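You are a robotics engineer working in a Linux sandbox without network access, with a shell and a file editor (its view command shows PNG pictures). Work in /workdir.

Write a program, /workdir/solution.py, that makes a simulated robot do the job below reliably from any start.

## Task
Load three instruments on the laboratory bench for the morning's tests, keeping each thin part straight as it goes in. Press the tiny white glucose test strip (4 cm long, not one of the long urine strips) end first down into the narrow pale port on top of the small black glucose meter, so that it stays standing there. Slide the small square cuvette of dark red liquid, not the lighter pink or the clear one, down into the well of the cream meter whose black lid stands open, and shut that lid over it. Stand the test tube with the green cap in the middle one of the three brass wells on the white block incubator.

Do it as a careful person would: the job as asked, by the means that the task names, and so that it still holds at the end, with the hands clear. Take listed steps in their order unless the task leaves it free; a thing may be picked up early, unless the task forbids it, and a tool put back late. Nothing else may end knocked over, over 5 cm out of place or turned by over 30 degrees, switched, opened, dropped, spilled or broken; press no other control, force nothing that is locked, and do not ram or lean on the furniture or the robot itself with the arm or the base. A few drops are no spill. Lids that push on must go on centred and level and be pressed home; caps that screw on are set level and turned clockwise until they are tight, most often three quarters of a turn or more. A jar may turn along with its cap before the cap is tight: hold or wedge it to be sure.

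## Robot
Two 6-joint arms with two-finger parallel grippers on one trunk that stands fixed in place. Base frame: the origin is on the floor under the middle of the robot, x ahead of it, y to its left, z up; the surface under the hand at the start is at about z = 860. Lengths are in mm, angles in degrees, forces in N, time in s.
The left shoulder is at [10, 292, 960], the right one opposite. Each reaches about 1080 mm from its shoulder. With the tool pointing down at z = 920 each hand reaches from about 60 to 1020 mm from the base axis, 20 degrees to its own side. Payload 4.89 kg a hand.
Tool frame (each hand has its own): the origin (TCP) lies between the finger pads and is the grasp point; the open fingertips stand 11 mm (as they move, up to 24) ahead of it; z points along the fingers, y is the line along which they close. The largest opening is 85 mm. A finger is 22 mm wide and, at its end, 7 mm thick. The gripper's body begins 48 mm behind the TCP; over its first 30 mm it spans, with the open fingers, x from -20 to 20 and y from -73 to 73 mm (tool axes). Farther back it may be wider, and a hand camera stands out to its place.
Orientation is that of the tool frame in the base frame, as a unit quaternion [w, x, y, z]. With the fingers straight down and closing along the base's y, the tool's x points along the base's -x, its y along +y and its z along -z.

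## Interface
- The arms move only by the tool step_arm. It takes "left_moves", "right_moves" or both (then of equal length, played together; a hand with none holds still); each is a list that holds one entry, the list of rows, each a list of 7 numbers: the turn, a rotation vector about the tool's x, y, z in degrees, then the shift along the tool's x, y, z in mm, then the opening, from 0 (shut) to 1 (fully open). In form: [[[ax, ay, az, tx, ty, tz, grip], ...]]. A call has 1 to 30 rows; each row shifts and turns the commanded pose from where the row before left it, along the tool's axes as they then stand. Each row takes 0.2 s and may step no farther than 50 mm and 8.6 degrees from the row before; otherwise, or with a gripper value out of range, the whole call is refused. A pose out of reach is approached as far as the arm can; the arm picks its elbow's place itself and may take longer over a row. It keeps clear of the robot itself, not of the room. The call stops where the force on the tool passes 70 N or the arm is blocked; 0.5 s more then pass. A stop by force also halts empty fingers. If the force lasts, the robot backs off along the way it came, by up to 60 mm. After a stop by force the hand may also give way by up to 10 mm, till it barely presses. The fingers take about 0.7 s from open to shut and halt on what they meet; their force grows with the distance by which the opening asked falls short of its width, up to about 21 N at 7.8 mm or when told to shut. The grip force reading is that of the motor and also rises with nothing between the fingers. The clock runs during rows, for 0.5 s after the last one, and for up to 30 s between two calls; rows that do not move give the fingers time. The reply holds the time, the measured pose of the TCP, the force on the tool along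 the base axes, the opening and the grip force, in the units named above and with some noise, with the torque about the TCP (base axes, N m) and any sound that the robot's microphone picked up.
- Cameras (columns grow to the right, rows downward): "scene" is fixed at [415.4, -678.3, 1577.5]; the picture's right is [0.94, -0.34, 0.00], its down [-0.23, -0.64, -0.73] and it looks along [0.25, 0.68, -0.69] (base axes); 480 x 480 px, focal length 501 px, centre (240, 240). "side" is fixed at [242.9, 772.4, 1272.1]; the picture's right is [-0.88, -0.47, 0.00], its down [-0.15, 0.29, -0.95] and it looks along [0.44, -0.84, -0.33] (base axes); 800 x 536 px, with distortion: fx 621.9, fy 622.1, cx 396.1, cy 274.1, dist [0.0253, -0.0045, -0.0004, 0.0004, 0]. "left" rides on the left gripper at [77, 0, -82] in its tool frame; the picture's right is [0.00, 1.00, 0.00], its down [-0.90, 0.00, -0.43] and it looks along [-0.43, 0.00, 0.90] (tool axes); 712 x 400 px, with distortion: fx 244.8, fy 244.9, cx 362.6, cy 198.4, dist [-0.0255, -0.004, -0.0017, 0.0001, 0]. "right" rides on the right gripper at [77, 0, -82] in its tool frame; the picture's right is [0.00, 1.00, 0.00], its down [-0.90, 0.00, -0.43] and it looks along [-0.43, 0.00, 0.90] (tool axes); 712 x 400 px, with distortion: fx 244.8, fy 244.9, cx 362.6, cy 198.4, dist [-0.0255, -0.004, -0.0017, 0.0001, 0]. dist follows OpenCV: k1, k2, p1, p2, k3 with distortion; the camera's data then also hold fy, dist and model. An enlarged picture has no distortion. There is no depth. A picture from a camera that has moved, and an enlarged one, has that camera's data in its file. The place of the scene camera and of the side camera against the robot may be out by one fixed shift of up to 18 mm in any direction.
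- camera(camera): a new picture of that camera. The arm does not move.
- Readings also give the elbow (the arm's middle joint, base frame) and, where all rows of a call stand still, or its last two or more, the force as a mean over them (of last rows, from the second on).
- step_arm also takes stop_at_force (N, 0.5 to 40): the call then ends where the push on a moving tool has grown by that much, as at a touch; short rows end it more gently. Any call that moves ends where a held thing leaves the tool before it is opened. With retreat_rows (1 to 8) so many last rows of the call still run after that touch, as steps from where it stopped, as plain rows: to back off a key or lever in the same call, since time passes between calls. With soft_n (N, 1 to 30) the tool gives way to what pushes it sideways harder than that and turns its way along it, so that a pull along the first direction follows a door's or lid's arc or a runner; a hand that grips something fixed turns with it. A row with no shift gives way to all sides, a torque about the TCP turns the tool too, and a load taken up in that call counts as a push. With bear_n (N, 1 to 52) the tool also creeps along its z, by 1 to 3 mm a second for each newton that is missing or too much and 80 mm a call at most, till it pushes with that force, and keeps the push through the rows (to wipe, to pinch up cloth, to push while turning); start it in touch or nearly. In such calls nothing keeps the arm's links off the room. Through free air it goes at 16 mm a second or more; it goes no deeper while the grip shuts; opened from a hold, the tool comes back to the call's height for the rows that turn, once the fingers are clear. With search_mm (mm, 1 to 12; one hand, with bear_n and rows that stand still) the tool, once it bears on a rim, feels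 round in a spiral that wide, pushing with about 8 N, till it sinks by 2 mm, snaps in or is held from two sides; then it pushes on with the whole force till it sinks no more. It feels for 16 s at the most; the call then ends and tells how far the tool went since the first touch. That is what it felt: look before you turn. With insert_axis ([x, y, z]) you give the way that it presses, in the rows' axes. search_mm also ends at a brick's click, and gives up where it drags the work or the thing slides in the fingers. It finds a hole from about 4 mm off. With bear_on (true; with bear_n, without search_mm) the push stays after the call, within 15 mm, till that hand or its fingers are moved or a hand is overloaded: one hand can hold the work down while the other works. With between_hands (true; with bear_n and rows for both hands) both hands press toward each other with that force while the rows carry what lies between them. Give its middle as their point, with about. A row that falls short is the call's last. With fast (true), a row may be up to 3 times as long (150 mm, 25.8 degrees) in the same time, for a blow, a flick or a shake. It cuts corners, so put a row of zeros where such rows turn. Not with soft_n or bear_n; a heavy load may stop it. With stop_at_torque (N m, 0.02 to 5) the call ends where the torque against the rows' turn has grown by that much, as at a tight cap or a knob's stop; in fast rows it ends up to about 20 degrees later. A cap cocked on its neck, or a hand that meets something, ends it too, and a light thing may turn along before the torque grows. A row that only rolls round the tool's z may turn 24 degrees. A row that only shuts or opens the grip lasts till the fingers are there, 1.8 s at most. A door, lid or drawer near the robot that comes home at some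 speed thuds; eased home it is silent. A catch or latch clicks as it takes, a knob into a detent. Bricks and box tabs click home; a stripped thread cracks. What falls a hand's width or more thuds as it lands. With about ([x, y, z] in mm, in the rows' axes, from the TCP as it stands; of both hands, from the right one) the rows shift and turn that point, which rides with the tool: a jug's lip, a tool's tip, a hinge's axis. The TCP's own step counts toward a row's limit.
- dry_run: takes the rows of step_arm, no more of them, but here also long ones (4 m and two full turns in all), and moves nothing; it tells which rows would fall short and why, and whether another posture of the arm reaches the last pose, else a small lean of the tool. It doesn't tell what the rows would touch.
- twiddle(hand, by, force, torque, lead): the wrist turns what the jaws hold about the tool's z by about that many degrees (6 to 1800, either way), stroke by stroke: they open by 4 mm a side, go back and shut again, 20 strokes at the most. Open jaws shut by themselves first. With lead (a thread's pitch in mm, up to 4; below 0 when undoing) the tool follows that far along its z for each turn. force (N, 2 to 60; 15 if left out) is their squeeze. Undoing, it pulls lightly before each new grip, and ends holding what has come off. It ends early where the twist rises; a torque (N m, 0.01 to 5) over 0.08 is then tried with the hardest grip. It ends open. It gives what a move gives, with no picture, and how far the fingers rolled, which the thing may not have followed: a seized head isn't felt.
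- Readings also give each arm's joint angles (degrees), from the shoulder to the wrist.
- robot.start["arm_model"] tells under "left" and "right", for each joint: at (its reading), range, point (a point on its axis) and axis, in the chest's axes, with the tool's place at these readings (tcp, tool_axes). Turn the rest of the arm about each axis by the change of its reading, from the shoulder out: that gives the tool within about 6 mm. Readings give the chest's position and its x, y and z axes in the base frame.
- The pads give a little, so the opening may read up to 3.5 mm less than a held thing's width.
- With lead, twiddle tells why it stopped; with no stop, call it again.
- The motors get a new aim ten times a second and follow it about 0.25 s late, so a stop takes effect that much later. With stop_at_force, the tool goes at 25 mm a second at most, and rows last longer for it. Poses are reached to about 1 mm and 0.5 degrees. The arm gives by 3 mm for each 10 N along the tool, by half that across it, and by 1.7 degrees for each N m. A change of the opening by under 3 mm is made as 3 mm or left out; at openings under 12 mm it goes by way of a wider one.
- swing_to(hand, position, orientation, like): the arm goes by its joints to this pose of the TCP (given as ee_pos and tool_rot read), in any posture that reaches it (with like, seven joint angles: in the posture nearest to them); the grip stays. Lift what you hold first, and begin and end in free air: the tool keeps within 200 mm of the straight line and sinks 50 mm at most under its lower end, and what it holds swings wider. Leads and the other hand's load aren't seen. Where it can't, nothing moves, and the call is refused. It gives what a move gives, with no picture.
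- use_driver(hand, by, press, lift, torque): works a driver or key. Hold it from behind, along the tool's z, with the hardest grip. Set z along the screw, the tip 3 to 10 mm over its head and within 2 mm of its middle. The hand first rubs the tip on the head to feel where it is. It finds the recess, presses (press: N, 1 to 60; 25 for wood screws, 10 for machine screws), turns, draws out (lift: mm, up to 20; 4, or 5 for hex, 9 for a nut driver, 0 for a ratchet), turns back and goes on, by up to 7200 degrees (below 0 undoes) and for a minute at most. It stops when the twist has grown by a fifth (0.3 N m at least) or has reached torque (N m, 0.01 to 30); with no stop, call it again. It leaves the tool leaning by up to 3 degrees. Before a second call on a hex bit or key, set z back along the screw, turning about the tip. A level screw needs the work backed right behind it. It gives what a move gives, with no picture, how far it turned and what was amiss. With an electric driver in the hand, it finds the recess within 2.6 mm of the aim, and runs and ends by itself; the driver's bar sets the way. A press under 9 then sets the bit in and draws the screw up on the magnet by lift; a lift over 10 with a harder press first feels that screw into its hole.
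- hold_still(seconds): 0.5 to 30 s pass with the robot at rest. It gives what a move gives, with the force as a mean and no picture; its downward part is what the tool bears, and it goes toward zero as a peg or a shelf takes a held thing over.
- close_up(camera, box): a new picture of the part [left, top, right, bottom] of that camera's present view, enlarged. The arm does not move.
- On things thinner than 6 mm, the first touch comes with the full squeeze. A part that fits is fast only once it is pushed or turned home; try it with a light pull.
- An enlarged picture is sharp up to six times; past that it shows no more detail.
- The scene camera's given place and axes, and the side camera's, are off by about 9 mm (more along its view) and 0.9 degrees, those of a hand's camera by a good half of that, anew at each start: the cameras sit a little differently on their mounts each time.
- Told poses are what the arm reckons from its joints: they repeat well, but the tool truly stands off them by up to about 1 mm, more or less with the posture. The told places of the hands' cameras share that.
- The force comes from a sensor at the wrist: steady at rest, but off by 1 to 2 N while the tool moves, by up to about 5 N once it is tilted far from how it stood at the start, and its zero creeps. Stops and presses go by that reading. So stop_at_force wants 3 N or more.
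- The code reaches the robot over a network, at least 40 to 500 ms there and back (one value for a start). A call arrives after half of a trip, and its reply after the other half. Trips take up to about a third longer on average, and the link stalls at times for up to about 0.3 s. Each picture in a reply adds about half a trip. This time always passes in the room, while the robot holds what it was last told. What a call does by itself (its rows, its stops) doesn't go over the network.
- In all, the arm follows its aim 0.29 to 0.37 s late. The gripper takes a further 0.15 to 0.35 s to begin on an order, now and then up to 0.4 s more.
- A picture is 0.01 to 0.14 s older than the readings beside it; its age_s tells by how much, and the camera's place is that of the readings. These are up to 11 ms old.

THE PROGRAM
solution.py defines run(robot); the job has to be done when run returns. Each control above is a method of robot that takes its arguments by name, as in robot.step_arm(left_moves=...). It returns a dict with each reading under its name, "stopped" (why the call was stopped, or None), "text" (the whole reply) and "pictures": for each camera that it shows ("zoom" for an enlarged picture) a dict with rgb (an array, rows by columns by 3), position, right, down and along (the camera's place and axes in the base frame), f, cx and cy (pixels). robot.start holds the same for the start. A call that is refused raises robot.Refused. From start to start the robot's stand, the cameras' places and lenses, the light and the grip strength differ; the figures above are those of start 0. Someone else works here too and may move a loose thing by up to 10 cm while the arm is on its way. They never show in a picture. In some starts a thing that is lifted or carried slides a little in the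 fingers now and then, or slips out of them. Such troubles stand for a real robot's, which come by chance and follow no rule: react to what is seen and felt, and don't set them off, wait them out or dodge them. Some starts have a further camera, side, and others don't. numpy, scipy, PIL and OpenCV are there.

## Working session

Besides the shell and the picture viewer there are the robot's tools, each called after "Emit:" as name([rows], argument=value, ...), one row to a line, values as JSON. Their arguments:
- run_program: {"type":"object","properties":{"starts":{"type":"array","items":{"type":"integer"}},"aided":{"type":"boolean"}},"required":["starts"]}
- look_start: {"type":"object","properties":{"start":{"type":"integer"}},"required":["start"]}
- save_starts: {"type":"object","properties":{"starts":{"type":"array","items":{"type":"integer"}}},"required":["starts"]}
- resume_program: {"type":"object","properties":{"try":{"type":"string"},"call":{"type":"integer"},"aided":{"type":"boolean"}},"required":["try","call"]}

Start 0 reads:
clock: 0.0
left_ee_pos: [458.8, 119.2, 1184.4]
left_tool_rot: [0.0, 0.001, 1.0, 0.0]
left_ft_force: [0.0, 0.0, 0.0]
left_moment: [0.0, 0.0, 0.0]
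left_opening: 85.3
left_grasp_force: 0.1
left_joint angles: [21.4, -1.2, 0.0, 85.1, 83.9, 90.0, 21.4]
left_elbow: [49.9, 417.0, 1384.9]
right_ee_pos: [423.8, -212.8, 1260.3]
right_tool_rot: [0.0, 0.0, 1.0, 0.0]
right_ft_force: [0.0, 0.0, 0.0]
right_moment: [0.0, 0.0, 0.0]
right_opening: 85.3
right_grasp_force: 0.0
right_joint angles: [11.0, -10.2, 0.0, 81.7, 71.6, 90.0, 11.1]
right_elbow: [-14.9, -427.1, 1378.1]
chest position: [0.1, -0.0, 960.0]
chest axes: [[1.0, -0.0004, 0.0], [0.0004, 1.0, 0.0], [0.0, 0.0, 1.0]]
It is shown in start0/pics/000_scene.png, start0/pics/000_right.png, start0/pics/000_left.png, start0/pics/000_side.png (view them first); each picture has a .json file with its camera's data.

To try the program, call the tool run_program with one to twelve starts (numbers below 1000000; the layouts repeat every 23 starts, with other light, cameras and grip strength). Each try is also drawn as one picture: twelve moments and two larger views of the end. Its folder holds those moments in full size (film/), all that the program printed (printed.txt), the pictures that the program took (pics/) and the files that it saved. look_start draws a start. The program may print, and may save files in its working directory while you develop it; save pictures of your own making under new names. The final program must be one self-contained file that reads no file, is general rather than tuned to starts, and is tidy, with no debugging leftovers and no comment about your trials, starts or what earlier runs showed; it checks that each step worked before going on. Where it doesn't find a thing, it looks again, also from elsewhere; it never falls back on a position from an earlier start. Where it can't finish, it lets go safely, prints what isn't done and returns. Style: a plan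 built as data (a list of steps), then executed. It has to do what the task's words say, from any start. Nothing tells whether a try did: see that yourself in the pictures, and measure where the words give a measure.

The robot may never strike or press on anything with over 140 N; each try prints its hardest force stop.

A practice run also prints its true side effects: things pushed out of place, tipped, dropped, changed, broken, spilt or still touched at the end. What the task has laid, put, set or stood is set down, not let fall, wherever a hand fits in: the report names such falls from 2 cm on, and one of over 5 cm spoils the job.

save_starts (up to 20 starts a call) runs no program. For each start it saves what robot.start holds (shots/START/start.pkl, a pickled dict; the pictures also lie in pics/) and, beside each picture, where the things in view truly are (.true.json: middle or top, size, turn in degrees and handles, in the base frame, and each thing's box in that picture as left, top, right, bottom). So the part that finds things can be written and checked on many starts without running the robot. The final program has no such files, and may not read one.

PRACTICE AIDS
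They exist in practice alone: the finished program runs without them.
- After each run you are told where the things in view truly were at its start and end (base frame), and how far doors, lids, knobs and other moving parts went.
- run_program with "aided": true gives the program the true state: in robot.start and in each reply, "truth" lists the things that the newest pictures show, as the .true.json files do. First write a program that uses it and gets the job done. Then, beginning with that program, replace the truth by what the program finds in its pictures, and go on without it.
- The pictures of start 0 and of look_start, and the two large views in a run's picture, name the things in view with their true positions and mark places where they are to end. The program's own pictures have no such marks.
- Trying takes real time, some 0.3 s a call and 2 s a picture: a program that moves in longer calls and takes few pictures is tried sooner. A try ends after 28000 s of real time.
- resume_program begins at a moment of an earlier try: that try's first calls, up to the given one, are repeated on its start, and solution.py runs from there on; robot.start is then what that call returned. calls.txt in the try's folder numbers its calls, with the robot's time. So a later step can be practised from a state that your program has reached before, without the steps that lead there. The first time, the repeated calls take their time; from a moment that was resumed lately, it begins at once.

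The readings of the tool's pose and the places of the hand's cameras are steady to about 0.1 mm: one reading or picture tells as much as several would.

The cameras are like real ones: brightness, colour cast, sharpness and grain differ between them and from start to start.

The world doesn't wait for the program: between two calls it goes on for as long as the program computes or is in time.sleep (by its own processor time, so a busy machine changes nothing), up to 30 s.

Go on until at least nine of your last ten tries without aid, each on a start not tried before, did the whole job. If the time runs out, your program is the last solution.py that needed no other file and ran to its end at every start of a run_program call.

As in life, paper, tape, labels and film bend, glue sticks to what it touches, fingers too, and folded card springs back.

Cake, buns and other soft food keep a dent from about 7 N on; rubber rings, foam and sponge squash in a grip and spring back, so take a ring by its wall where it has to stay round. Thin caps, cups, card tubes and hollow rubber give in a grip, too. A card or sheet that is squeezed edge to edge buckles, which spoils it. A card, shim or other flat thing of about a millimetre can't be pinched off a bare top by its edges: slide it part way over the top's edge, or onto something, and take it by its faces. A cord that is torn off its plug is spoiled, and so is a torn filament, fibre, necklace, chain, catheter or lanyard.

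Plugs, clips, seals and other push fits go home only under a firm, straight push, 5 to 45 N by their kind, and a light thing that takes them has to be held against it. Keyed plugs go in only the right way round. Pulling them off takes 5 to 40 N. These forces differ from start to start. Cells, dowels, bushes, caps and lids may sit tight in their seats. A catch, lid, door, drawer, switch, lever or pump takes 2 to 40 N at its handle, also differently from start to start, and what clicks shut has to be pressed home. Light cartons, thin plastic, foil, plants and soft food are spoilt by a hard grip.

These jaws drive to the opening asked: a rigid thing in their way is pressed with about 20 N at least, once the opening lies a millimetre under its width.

```bash
cd /workdir; ls -laR . | head -50; nproc; free -g; python3 -c "import cv2, scipy, numpy; print(cv2.__version__, scipy.__version__, numpy.__version__)"; python3 --version; cat start0/pics/*.json
```

```text
.:
total 16
drwxr-xr-x  4 agent agent 4096 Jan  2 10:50 .
drwxr-xr-x 22 root  root  4096 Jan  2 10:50 ..
drwxr-xr-x  2 agent agent 4096 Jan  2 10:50 pics
drwxr-xr-x  3 agent agent 4096 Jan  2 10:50 start0

./pics:
total 8
drwxr-xr-x 2 agent agent 4096 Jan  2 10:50 .
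drwxr-xr-x 4 agent agent 4096 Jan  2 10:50 ..

./start0:
total 12
drwxr-xr-x 3 agent agent 4096 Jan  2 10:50 .
drwxr-xr-x 4 agent agent 4096 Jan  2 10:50 ..
drwxr-xr-x 2 agent agent 4096 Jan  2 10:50 pics

./start0/pics:
total 1768
drwxr-xr-x 2 agent agent   4096 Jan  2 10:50 .
drwxr-xr-x 3 agent agent   4096 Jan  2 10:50 ..
-rw-r--r-- 1 agent agent    271 Jan  1  1970 000_left.json
-rw-r--r-- 1 agent agent 389455 Jan  1  1970 000_left.png
-rw-r--r-- 1 agent agent    269 Jan  1  1970 000_right.json
-rw-r--r-- 1 agent agent 412262 Jan  1  1970 000_right.png
-rw-r--r-- 1 agent agent    197 Jan  1  1970 000_scene.json
-rw-r--r-- 1 agent agent 406359 Jan  1  1970 000_scene.png
-rw-r--r-- 1 agent agent    273 Jan  1  1970 000_side.json
-rw-r--r-- 1 agent agent 568589 Jan  1  1970 000_side.png
2
               total        used        free      shared  buff/cache   available
Mem:               3           0           3           0           0           3
Swap:              0           0           0
4.12.0 1.16.1 2.3.5
Python 3.13.15
{"position": [381.2, 118.8, 1266.8], "right": [-0.0001, 1.0, 0.0006], "down": [0.9028, -0.0003, 0.4299], "along": [0.43, 0.0005, -0.9028], "f": 244.8, "cx": 362.6, "cy": 198.4, "fy": 244.9, "dist": [-0.0255, -0.004, -0.0017, 0.0001, 0], "model": "radial", "age_s": 0.105}{"position": [347.0, -212.9, 1342.0], "right": [-0.0004, 1.0, 0.0007], "down": [0.9028, 0.0001, 0.43], "along": [0.43, 0.0007, -0.9028], "f": 244.8, "cx": 362.6, "cy": 198.4, "fy": 244.9, "dist": [-0.0255, -0.004, -0.0017, 0.0001, 0], "model": "radial", "age_s": 0.118}{"position": [415.4, -678.3, 1577.5], "right": [0.9398, -0.3418, 0.0], "down": [-0.2345, -0.6448, -0.7275], "along": [0.2487, 0.6837, -0.6861], "f": 500.8, "cx": 240.0, "cy": 240.0, "age_s": 0.108}{"position": [242.9,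 772.4, 1272.1], "right": [-0.8832, -0.469, 0.0], "down": [-0.1524, 0.287, -0.9457], "along": [0.4436, -0.8353, -0.325], "f": 621.9, "cx": 396.1, "cy": 274.1, "fy": 622.1, "dist": [0.0253, -0.0045, -0.0004, 0.0004, 0], "model": "radial", "age_s": 0.108}
```

View /workdir/start0/pics/000_scene.png

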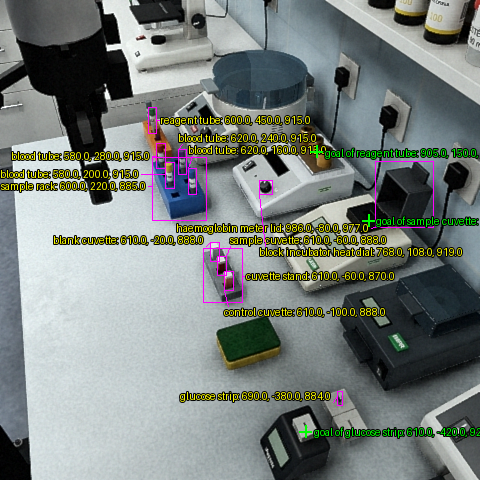

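View /workdir/start0/pics/000_right.png

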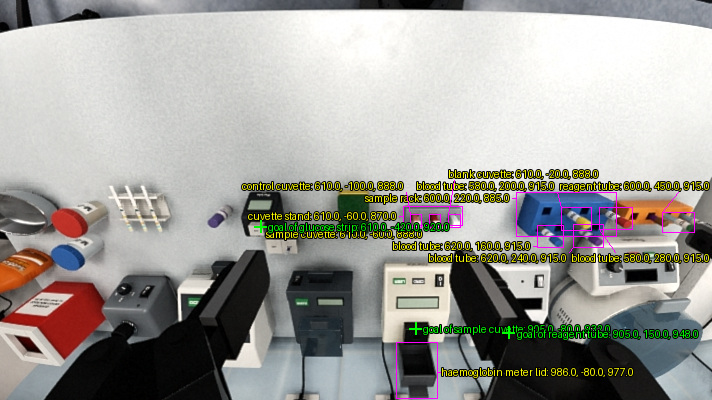

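View /workdir/start0/pics/000_left.png

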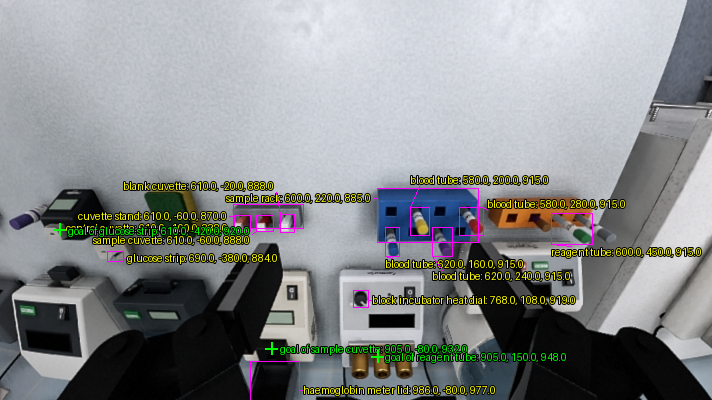

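View /workdir/start0/pics/000_side.png

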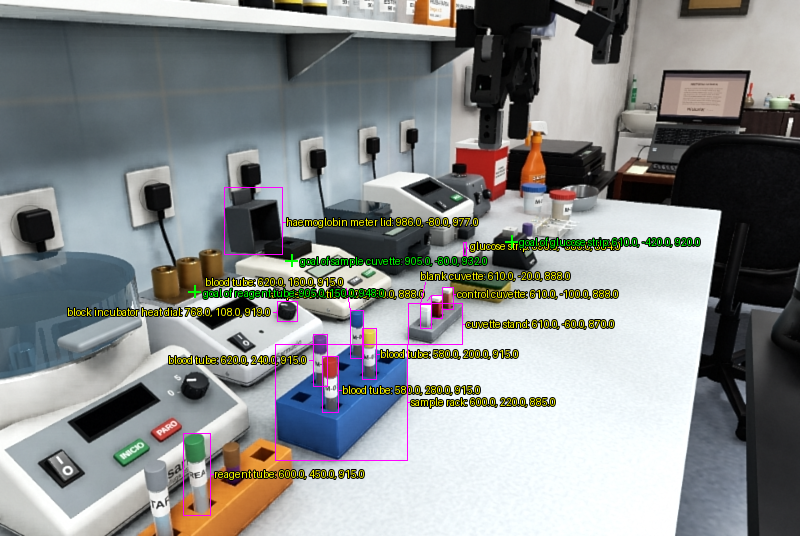

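Emit:
save_starts(starts=[0,1,2,3,4,5,6,7,8,9,10,11,12,13,14,15,16,17,18,19])

```text
shots/0: start.pkl, pics/000_scene.true.json, pics/000_right.true.json, pics/000_left.true.json, pics/000_side.true.json
shots/1: start.pkl, pics/000_scene.true.json, pics/000_right.true.json, pics/000_left.true.json, pics/000_side.true.json
shots/2: start.pkl, pics/000_scene.true.json, pics/000_right.true.json, pics/000_left.true.json, pics/000_side.true.json
shots/3: start.pkl, pics/000_scene.true.json, pics/000_right.true.json, pics/000_left.true.json, pics/000_side.true.json
shots/4: start.pkl, pics/000_scene.true.json, pics/000_right.true.json, pics/000_left.true.json, pics/000_side.true.json
shots/5: start.pkl, pics/000_scene.true.json, pics/000_right.true.json, pics/000_left.true.json, pics/000_side.true.json
shots/6: start.pkl, pics/000_scene.true.json, pics/000_right.true.json, pics/000_left.true.json, pics/000_side.true.json
shots/7: start.pkl, pics/000_scene.true.json, pics/000_right.true.json, pics/000_left.true.json, pics/000_side.true.json
shots/8: start.pkl, pics/000_scene.true.json, pics/000_right.true.json, pics/000_left.true.json, pics/000_side.true.json
shots/9: start.pkl, pics/000_scene.true.json, pics/000_right.true.json, pics/000_left.true.json, pics/000_side.true.json
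shots/10: start.pkl, pics/000_scene.true.json, pics/000_right.true.json, pics/000_left.true.json, pics/000_side.true.json
shots/11: start.pkl, pics/000_scene.true.json, pics/000_right.true.json, pics/000_left.true.json, pics/000_side.true.json
shots/12: start.pkl, pics/000_scene.true.json, pics/000_right.true.json, pics/000_left.true.json, pics/000_side.true.json
shots/13: start.pkl, pics/000_scene.true.json, pics/000_right.true.json, pics/000_left.true.json, pics/000_side.true.json
shots/14: start.pkl, pics/000_scene.true.json, pics/000_right.true.json, pics/000_left.true.json, pics/000_side.true.json
shots/15: start.pkl, pics/000_scene.true.json, pics/000_right.true.json, pics/000_left.true.json, pics/000_side.true.json
shots/16: start.pkl, pics/000_scene.true.json, pics/000_right.true.json, pics/000_left.true.json, pics/000_side.true.json
shots/17: start.pkl, pics/000_scene.true.json, pics/000_right.true.json, pics/000_left.true.json, pics/000_side.true.json
shots/18: start.pkl, pics/000_scene.true.json, pics/000_right.true.json, pics/000_left.true.json, pics/000_side.true.json
shots/19: start.pkl, pics/000_scene.true.json, pics/000_right.true.json, pics/000_left.true.json, pics/000_side.true.json
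```

Emit:
save_starts(starts=[20,21,22,23,24,25,26,27,28,29,30,31,32,33,34,35,36,37,38,39])

```text
shots/20: start.pkl, pics/000_scene.true.json, pics/000_right.true.json, pics/000_left.true.json, pics/000_side.true.json
shots/21: start.pkl, pics/000_scene.true.json, pics/000_right.true.json, pics/000_left.true.json, pics/000_side.true.json
shots/22: start.pkl, pics/000_scene.true.json, pics/000_right.true.json, pics/000_left.true.json, pics/000_side.true.json
shots/23: start.pkl, pics/000_scene.true.json, pics/000_right.true.json, pics/000_left.true.json, pics/000_side.true.json
shots/24: start.pkl, pics/000_scene.true.json, pics/000_right.true.json, pics/000_left.true.json, pics/000_side.true.json
shots/25: start.pkl, pics/000_scene.true.json, pics/000_right.true.json, pics/000_left.true.json, pics/000_side.true.json
shots/26: start.pkl, pics/000_scene.true.json, pics/000_right.true.json, pics/000_left.true.json, pics/000_side.true.json
shots/27: start.pkl, pics/000_scene.true.json, pics/000_right.true.json, pics/000_left.true.json, pics/000_side.true.json
shots/28: start.pkl, pics/000_scene.true.json, pics/000_right.true.json, pics/000_left.true.json, pics/000_side.true.json
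shots/29: start.pkl, pics/000_scene.true.json, pics/000_right.true.json, pics/000_left.true.json, pics/000_side.true.json
shots/30: start.pkl, pics/000_scene.true.json, pics/000_right.true.json, pics/000_left.true.json, pics/000_side.true.json
shots/31: start.pkl, pics/000_scene.true.json, pics/000_right.true.json, pics/000_left.true.json, pics/000_side.true.json
shots/32: start.pkl, pics/000_scene.true.json, pics/000_right.true.json, pics/000_left.true.json, pics/000_side.true.json
shots/33: start.pkl, pics/000_scene.true.json, pics/000_right.true.json, pics/000_left.true.json, pics/000_side.true.json
shots/34: start.pkl, pics/000_scene.true.json, pics/000_right.true.json, pics/000_left.true.json, pics/000_side.true.json
shots/35: start.pkl, pics/000_scene.true.json, pics/000_right.true.json, pics/000_left.true.json, pics/000_side.true.json
shots/36: start.pkl, pics/000_scene.true.json, pics/000_right.true.json, pics/000_left.true.json, pics/000_side.true.json
shots/37: start.pkl, pics/000_scene.true.json, pics/000_right.true.json, pics/000_left.true.json, pics/000_side.true.json
shots/38: start.pkl, pics/000_scene.true.json, pics/000_right.true.json, pics/000_left.true.json, pics/000_side.true.json
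shots/39: start.pkl, pics/000_scene.true.json, pics/000_right.true.json, pics/000_left.true.json, pics/000_side.true.json
```

```bash
cd /workdir; ls shots/0 shots/0/pics; cat shots/0/pics/000_left.true.json; echo; cat shots/0/pics/000_right.true.json; python3 - <<'E'
import pickle
d=pickle.load(open('shots/0/start.pkl','rb'))
for k,v in d.items():
    if k=='pictures':
        for c,p in v.items(): print(c,{a:(b if a!='rgb' else b.shape) for a,b in p.items()})
    else: print(k,':',v)
E
```

```text
shots/0:
pics
start.pkl

shots/0/pics:
000_left.json
000_left.png
000_left.true.json
000_right.json
000_right.png
000_right.true.json
000_scene.json
000_scene.png
000_scene.true.json
000_side.json
000_side.png
000_side.true.json
{"time_s": 0.0, "things": [{"name": "glucose strip", "centre": [690.0, -380.0, 884.0], "size": [7.0, 2.0, 40.0], "yaw": -90.0, "tilt": 0, "foot_top_z": [864.0, 904.0], "box": [107, 251, 123, 261]}, {"name": "glucose meter strip port", "top": [610.0, -420.0, 920.0], "size": [8.0, 2.0], "yaw": -90.0}, {"name": "sample cuvette", "centre": [610.0, -60.0, 888.0], "size": [13.0, 13.0, 46.0], "yaw": -90.0, "tilt": 0, "foot_top_z": [865.0, 911.0], "box": [256, 215, 273, 231]}, {"name": "haemoglobin meter cuvette well", "top": [905.0, -80.0, 932.0], "size": [16.0, 16.0], "yaw": -90.0}, {"name": "haemoglobin meter lid", "centre": [986.0, -80.0, 977.0], "handles": [[1003.0, -80.0, 1028.0]], "moves": "turns", "axis": [0.0, 1.0, 0.0], "pivot": [948.0, -80.0, 932.0], "now": 95.0, "shut_open": [0.0, 95.0], "box": [250, 361, 299, 429]}, {"name": "reagent tube", "centre": [600.0, 450.0, 915.0], "size": [16.0, 15.0, 100.0], "yaw": -90.0, "tilt": 0, "foot_top_z": [865.0, 965.0], "box": [551, 213, 592, 244]}, {"name": "block incubator middle well", "top": [905.0, 150.0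, 948.0], "size": [18.0, 18.0], "yaw": -90.0}, {"name": "blood tube", "centre": [580.0, 200.0, 915.0], "size": [16.0, 15.0, 100.0], "yaw": -90.0, "tilt": 0, "foot_top_z": [865.0, 965.0], "box": [410, 207, 429, 235]}, {"name": "blood tube", "centre": [620.0, 160.0, 915.0], "size": [16.0, 15.0, 100.0], "yaw": -90.0, "tilt": 0, "foot_top_z": [865.0, 965.0], "box": [385, 227, 399, 256]}, {"name": "blood tube", "centre": [580.0, 280.0, 915.0], "size": [16.0, 15.0, 100.0], "yaw": -90.0, "tilt": 0, "foot_top_z": [865.0, 965.0], "box": [459, 207, 483, 235]}, {"name": "blood tube", "centre": [620.0, 240.0, 915.0], "size": [16.0, 15.0, 100.0], "yaw": -90.0, "tilt": 0, "foot_top_z": [865.0, 965.0], "box": [432, 227, 452, 256]}, {"name": "sample rack", "centre": [600.0, 220.0, 885.0], "size": [160.0, 80.0, 50.0], "yaw": -90.0, "tilt": 0, "foot_top_z": [860.0, 910.0], "box": [377, 188, 478, 242]}, {"name": "blank cuvette", "centre": [610.0, -20.0, 888.0], "size": [13.0, 13.0, 46.0], "yaw": -90.0, "tilt": 0, "foot_top_z": [865.0, 911.0], "box": [280, 214, 294, 232]}, {"name": "cuvette stand", "centre": [610.0, -60.0, 870.0], "size": [120.0, 40.0, 20.0], "yaw": -90.0, "tilt": 0, "foot_top_z": [860.0, 880.0], "box": [233, 204, 303, 228]}, {"name": "control cuvette", "centre": [610.0, -100.0, 888.0], "size": [13.0, 13.0, 46.0], "yaw": -90.0, "tilt": 0, "foot_top_z": [865.0, 911.0], "box": [234, 215, 250, 231]}, {"name": "block incubator heat dial", "centre": [768.0, 108.0, 919.0], "handles": [[767.0, 108.0, 920.0]], "moves": "turns", "axis": [0.38, 0.0, -0.93], "pivot": [771.0, 108.0, 910.0], "now": 0.0, "shut_open": [0.0, 90.0], "box": [353, 290, 368, 307]}]}
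{"time_s": 0.0, "things": [{"name": "glucose strip", "centre": [690.0, -380.0, 884.0], "size": [7.0, 2.0, 40.0], "yaw": -90.0, "tilt": 0, "foot_top_z": [864.0, 904.0]}, {"name": "glucose meter strip port", "top": [610.0, -420.0, 920.0], "size": [8.0, 2.0], "yaw": -90.0}, {"name": "sample cuvette", "centre": [610.0, -60.0, 888.0], "size": [13.0, 13.0, 46.0], "yaw": -90.0, "tilt": 0, "foot_top_z": [865.0, 911.0], "box": [429, 214, 440, 227]}, {"name": "haemoglobin meter cuvette well", "top": [905.0, -80.0, 932.0], "size": [16.0, 16.0], "yaw": -90.0}, {"name": "haemoglobin meter lid", "centre": [986.0, -80.0, 977.0], "handles": [[1003.0, -80.0, 1028.0]], "moves": "turns", "axis": [0.0, 1.0, 0.0], "pivot": [948.0, -80.0, 932.0], "now": 95.0, "shut_open": [0.0, 95.0], "box": [396, 342, 437, 398]}, {"name": "reagent tube", "centre": [600.0, 450.0, 915.0], "size": [16.0, 15.0, 100.0], "yaw": -90.0, "tilt": 0, "foot_top_z": [865.0, 965.0], "box": [662, 212, 694, 232]}, {"name": "block incubator middle well", "top": [905.0, 150.0, 948.0], "size": [18.0, 18.0], "yaw": -90.0}, {"name": "blood tube", "centre": [580.0, 200.0, 915.0], "size": [16.0, 15.0, 100.0], "yaw": -90.0, "tilt": 0, "foot_top_z": [865.0, 965.0], "box": [561, 207, 591, 230]}, {"name": "blood tube", "centre": [620.0, 160.0, 915.0], "size": [16.0, 15.0, 100.0], "yaw": -90.0, "tilt": 0, "foot_top_z": [865.0, 965.0], "box": [537, 225, 563, 247]}, {"name": "blood tube", "centre": [580.0, 280.0, 915.0], "size": [16.0, 15.0, 100.0], "yaw": -90.0, "tilt": 0, "foot_top_z": [865.0, 965.0], "box": [599, 207, 632, 229]}, {"name": "blood tube", "centre": [620.0, 240.0, 915.0], "size": [16.0, 15.0, 100.0], "yaw": -90.0, "tilt": 0, "foot_top_z": [865.0, 965.0], "box": [573, 224, 603, 247]}, {"name": "sample rack", "centre": [600.0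, 220.0, 885.0], "size": [160.0, 80.0, 50.0], "yaw": -90.0, "tilt": 0, "foot_top_z": [860.0, 910.0], "box": [516, 192, 616, 236]}, {"name": "blank cuvette", "centre": [610.0, -20.0, 888.0], "size": [13.0, 13.0, 46.0], "yaw": -90.0, "tilt": 0, "foot_top_z": [865.0, 911.0], "box": [448, 214, 460, 227]}, {"name": "cuvette stand", "centre": [610.0, -60.0, 870.0], "size": [120.0, 40.0, 20.0], "yaw": -90.0, "tilt": 0, "foot_top_z": [860.0, 880.0], "box": [403, 206, 462, 225]}, {"name": "control cuvette", "centre": [610.0, -100.0, 888.0], "size": [13.0, 13.0, 46.0], "yaw": -90.0, "tilt": 0, "foot_top_z": [865.0, 911.0], "box": [410, 214, 421, 227]}, {"name": "block incubator heat dial", "centre": [768.0, 108.0, 919.0], "handles": [[767.0, 108.0, 920.0]], "moves": "turns", "axis": [0.38, 0.0, -0.93], "pivot": [771.0, 108.0, 910.0], "now": 0.0, "shut_open": [0.0, 90.0]}]}stopped : None
text : clock: 0.0
left_ee_pos: [458.8, 119.2, 1184.4]
left_tool_rot: [0.0, 0.001, 1.0, 0.0]
left_ft_force: [0.0, 0.0, 0.0]
left_moment: [0.0, 0.0, 0.0]
left_opening: 85.3
left_grasp_force: 0.1
left_joint angles: [21.4, -1.2, 0.0, 85.1, 83.9, 90.0, 21.4]
left_elbow: [49.9, 417.0, 1384.9]
right_ee_pos: [423.8, -212.8, 1260.3]
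right_tool_rot: [0.0, 0.0, 1.0, 0.0]
right_ft_force: [0.0, 0.0, 0.0]
right_moment: [0.0, 0.0, 0.0]
right_opening: 85.3
right_grasp_force: 0.0
right_joint angles: [11.0, -10.2, 0.0, 81.7, 71.6, 90.0, 11.1]
right_elbow: [-14.9, -427.1, 1378.1]
chest position: [0.1, -0.0, 960.0]
chest axes: [[1.0, -0.0004, 0.0], [0.0004, 1.0, 0.0], [0.0, 0.0, 1.0]]
clock : 0.0
left_ee_pos : [458.8, 119.2, 1184.4]
left_tool_rot : [0.0, 0.001, 1.0, 0.0]
left_ft_force : [0.0, 0.0, 0.0]
left_moment : [0.0, 0.0, 0.0]
left_opening : 85.3
left_grasp_force : 0.1
left_joint angles : [21.4, -1.2, 0.0, 85.1, 83.9, 90.0, 21.4]
left_elbow : [49.9, 417.0, 1384.9]
right_ee_pos : [423.8, -212.8, 1260.3]
right_tool_rot : [0.0, 0.0, 1.0, 0.0]
right_ft_force : [0.0, 0.0, 0.0]
right_moment : [0.0, 0.0, 0.0]
right_opening : 85.3
right_grasp_force : 0.0
right_joint angles : [11.0, -10.2, 0.0, 81.7, 71.6, 90.0, 11.1]
right_elbow : [-14.9, -427.1, 1378.1]
chest position : [0.1, -0.0, 960.0]
chest axes : [[1.0, -0.0004, 0.0], [0.0004, 1.0, 0.0], [0.0, 0.0, 1.0]]
scene {'position': array([ 415.4, -678.3, 1577.5]), 'right': array([ 0.9398, -0.3418,  0.    ]), 'down': array([-0.2345, -0.6448, -0.7275]), 'along': array([ 0.2487,  0.6837, -0.6861]), 'f': 500.8, 'cx': 240.0, 'cy': 240.0, 'age_s': 0.108, 'rgb': (480, 480, 3)}
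right {'position': array([ 347. , -212.9, 1342. ]), 'right': array([-4.e-04,  1.e+00,  7.e-04]), 'down': array([9.028e-01, 1.000e-04, 4.300e-01]), 'along': array([ 4.300e-01,  7.000e-04, -9.028e-01]), 'f': 244.8, 'cx': 362.6, 'cy': 198.4, 'fy': 244.9, 'dist': array([-0.0255, -0.004 , -0.0017,  0.0001,  0.    ]), 'model': 'radial', 'age_s': 0.118, 'rgb': (400, 712, 3)}
left {'position': array([ 381.2,  118.8, 1266.8]), 'right': array([-1.e-04,  1.e+00,  6.e-04]), 'down': array([ 9.028e-01, -3.000e-04,  4.299e-01]), 'along': array([ 4.300e-01,  5.000e-04, -9.028e-01]), 'f': 244.8, 'cx': 362.6, 'cy': 198.4, 'fy': 244.9, 'dist': array([-0.0255, -0.004 , -0.0017,  0.0001,  0.    ]), 'model': 'radial', 'age_s': 0.105, 'rgb': (400, 712, 3)}
side {'position': array([ 242.9,  772.4, 1272.1]), 'right': array([-0.8832, -0.469 ,  0.    ]), 'down': array([-0.1524,  0.287 , -0.9457]), 'along': array([ 0.4436, -0.8353, -0.325 ]), 'f': 621.9, 'cx': 396.1, 'cy': 274.1, 'fy': 622.1, 'dist': array([ 0.0253, -0.0045, -0.0004,  0.0004,  0.    ]), 'model': 'radial', 'age_s': 0.108, 'rgb': (536, 800, 3)}
arm_model : {'left': {'at': [21.45, -1.15, 0.0, 85.06, 83.9, 89.99, 21.4], 'range': [[-170.0, 170.0], [-95.0, 112.0], [0.0, 0.0], [2.0, 164.0], [-66.0, 273.0], [-170.0, 170.0], [-175.0, 175.0]], 'point': [[60.0, 420.0, 0.0], [9.5, 291.6, 0.0], [9.5, 291.6, 0.0], [49.5, 416.6, 424.9], [412.3, 274.1, 466.5], [365.9, 155.9, 466.5], [458.9, 119.3, 366.5]], 'axis': [[0.0, 0.0, -1.0], [0.3656, 0.9308, 0.0], [0.0, 0.0, 0.0], [0.3656, 0.9308, 0.0], [-0.3656, -0.9308, 0.0], [0.9308, -0.3656, -0.0001], [0.0001, 0.0001, 1.0]], 'slides': [False, False, False, False, False, False, False], 'tcp': [458.9, 119.3, 224.5], 'tool_axes': [[-1.0, 0.0007, 0.0001], [0.0007, 1.0, -0.0001], [-0.0001, -0.0001, -1.0]]},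 'right': {'at': [11.03, -10.16, 0.0, 81.75, 71.58, 90.0, 11.06], 'range': [[-170.0, 170.0], [-95.0, 112.0], [0.0, 0.0], [2.0, 164.0], [-66.0, 273.0], [-170.0, 170.0], [-175.0, 175.0]], 'point': [[60.0, -420.0, 0.0], [33.6, -284.6, 0.0], [33.6, -284.6, 0.0], [-14.9, -427.5, 418.3], [350.2, -356.3, 542.1], [325.9, -231.7, 542.1], [424.0, -212.5, 442.1]], 'axis': [[0.0, 0.0, 1.0], [-0.1913, 0.9815, 0.0], [0.0, 0.0, 0.0], [-0.1913, 0.9815, 0.0], [0.1913, -0.9815, 0.0], [-0.9815, -0.1913, 0.0001], [-0.0001, 0.0, -1.0]], 'slides': [False, False, False, False, False, False, False], 'tcp': [424.0, -212.5, 300.1], 'tool_axes': [[-1.0, 0.0004, 0.0001], [0.0004, 1.0, 0.0], [-0.0001, 0.0, -1.0]]}}
```

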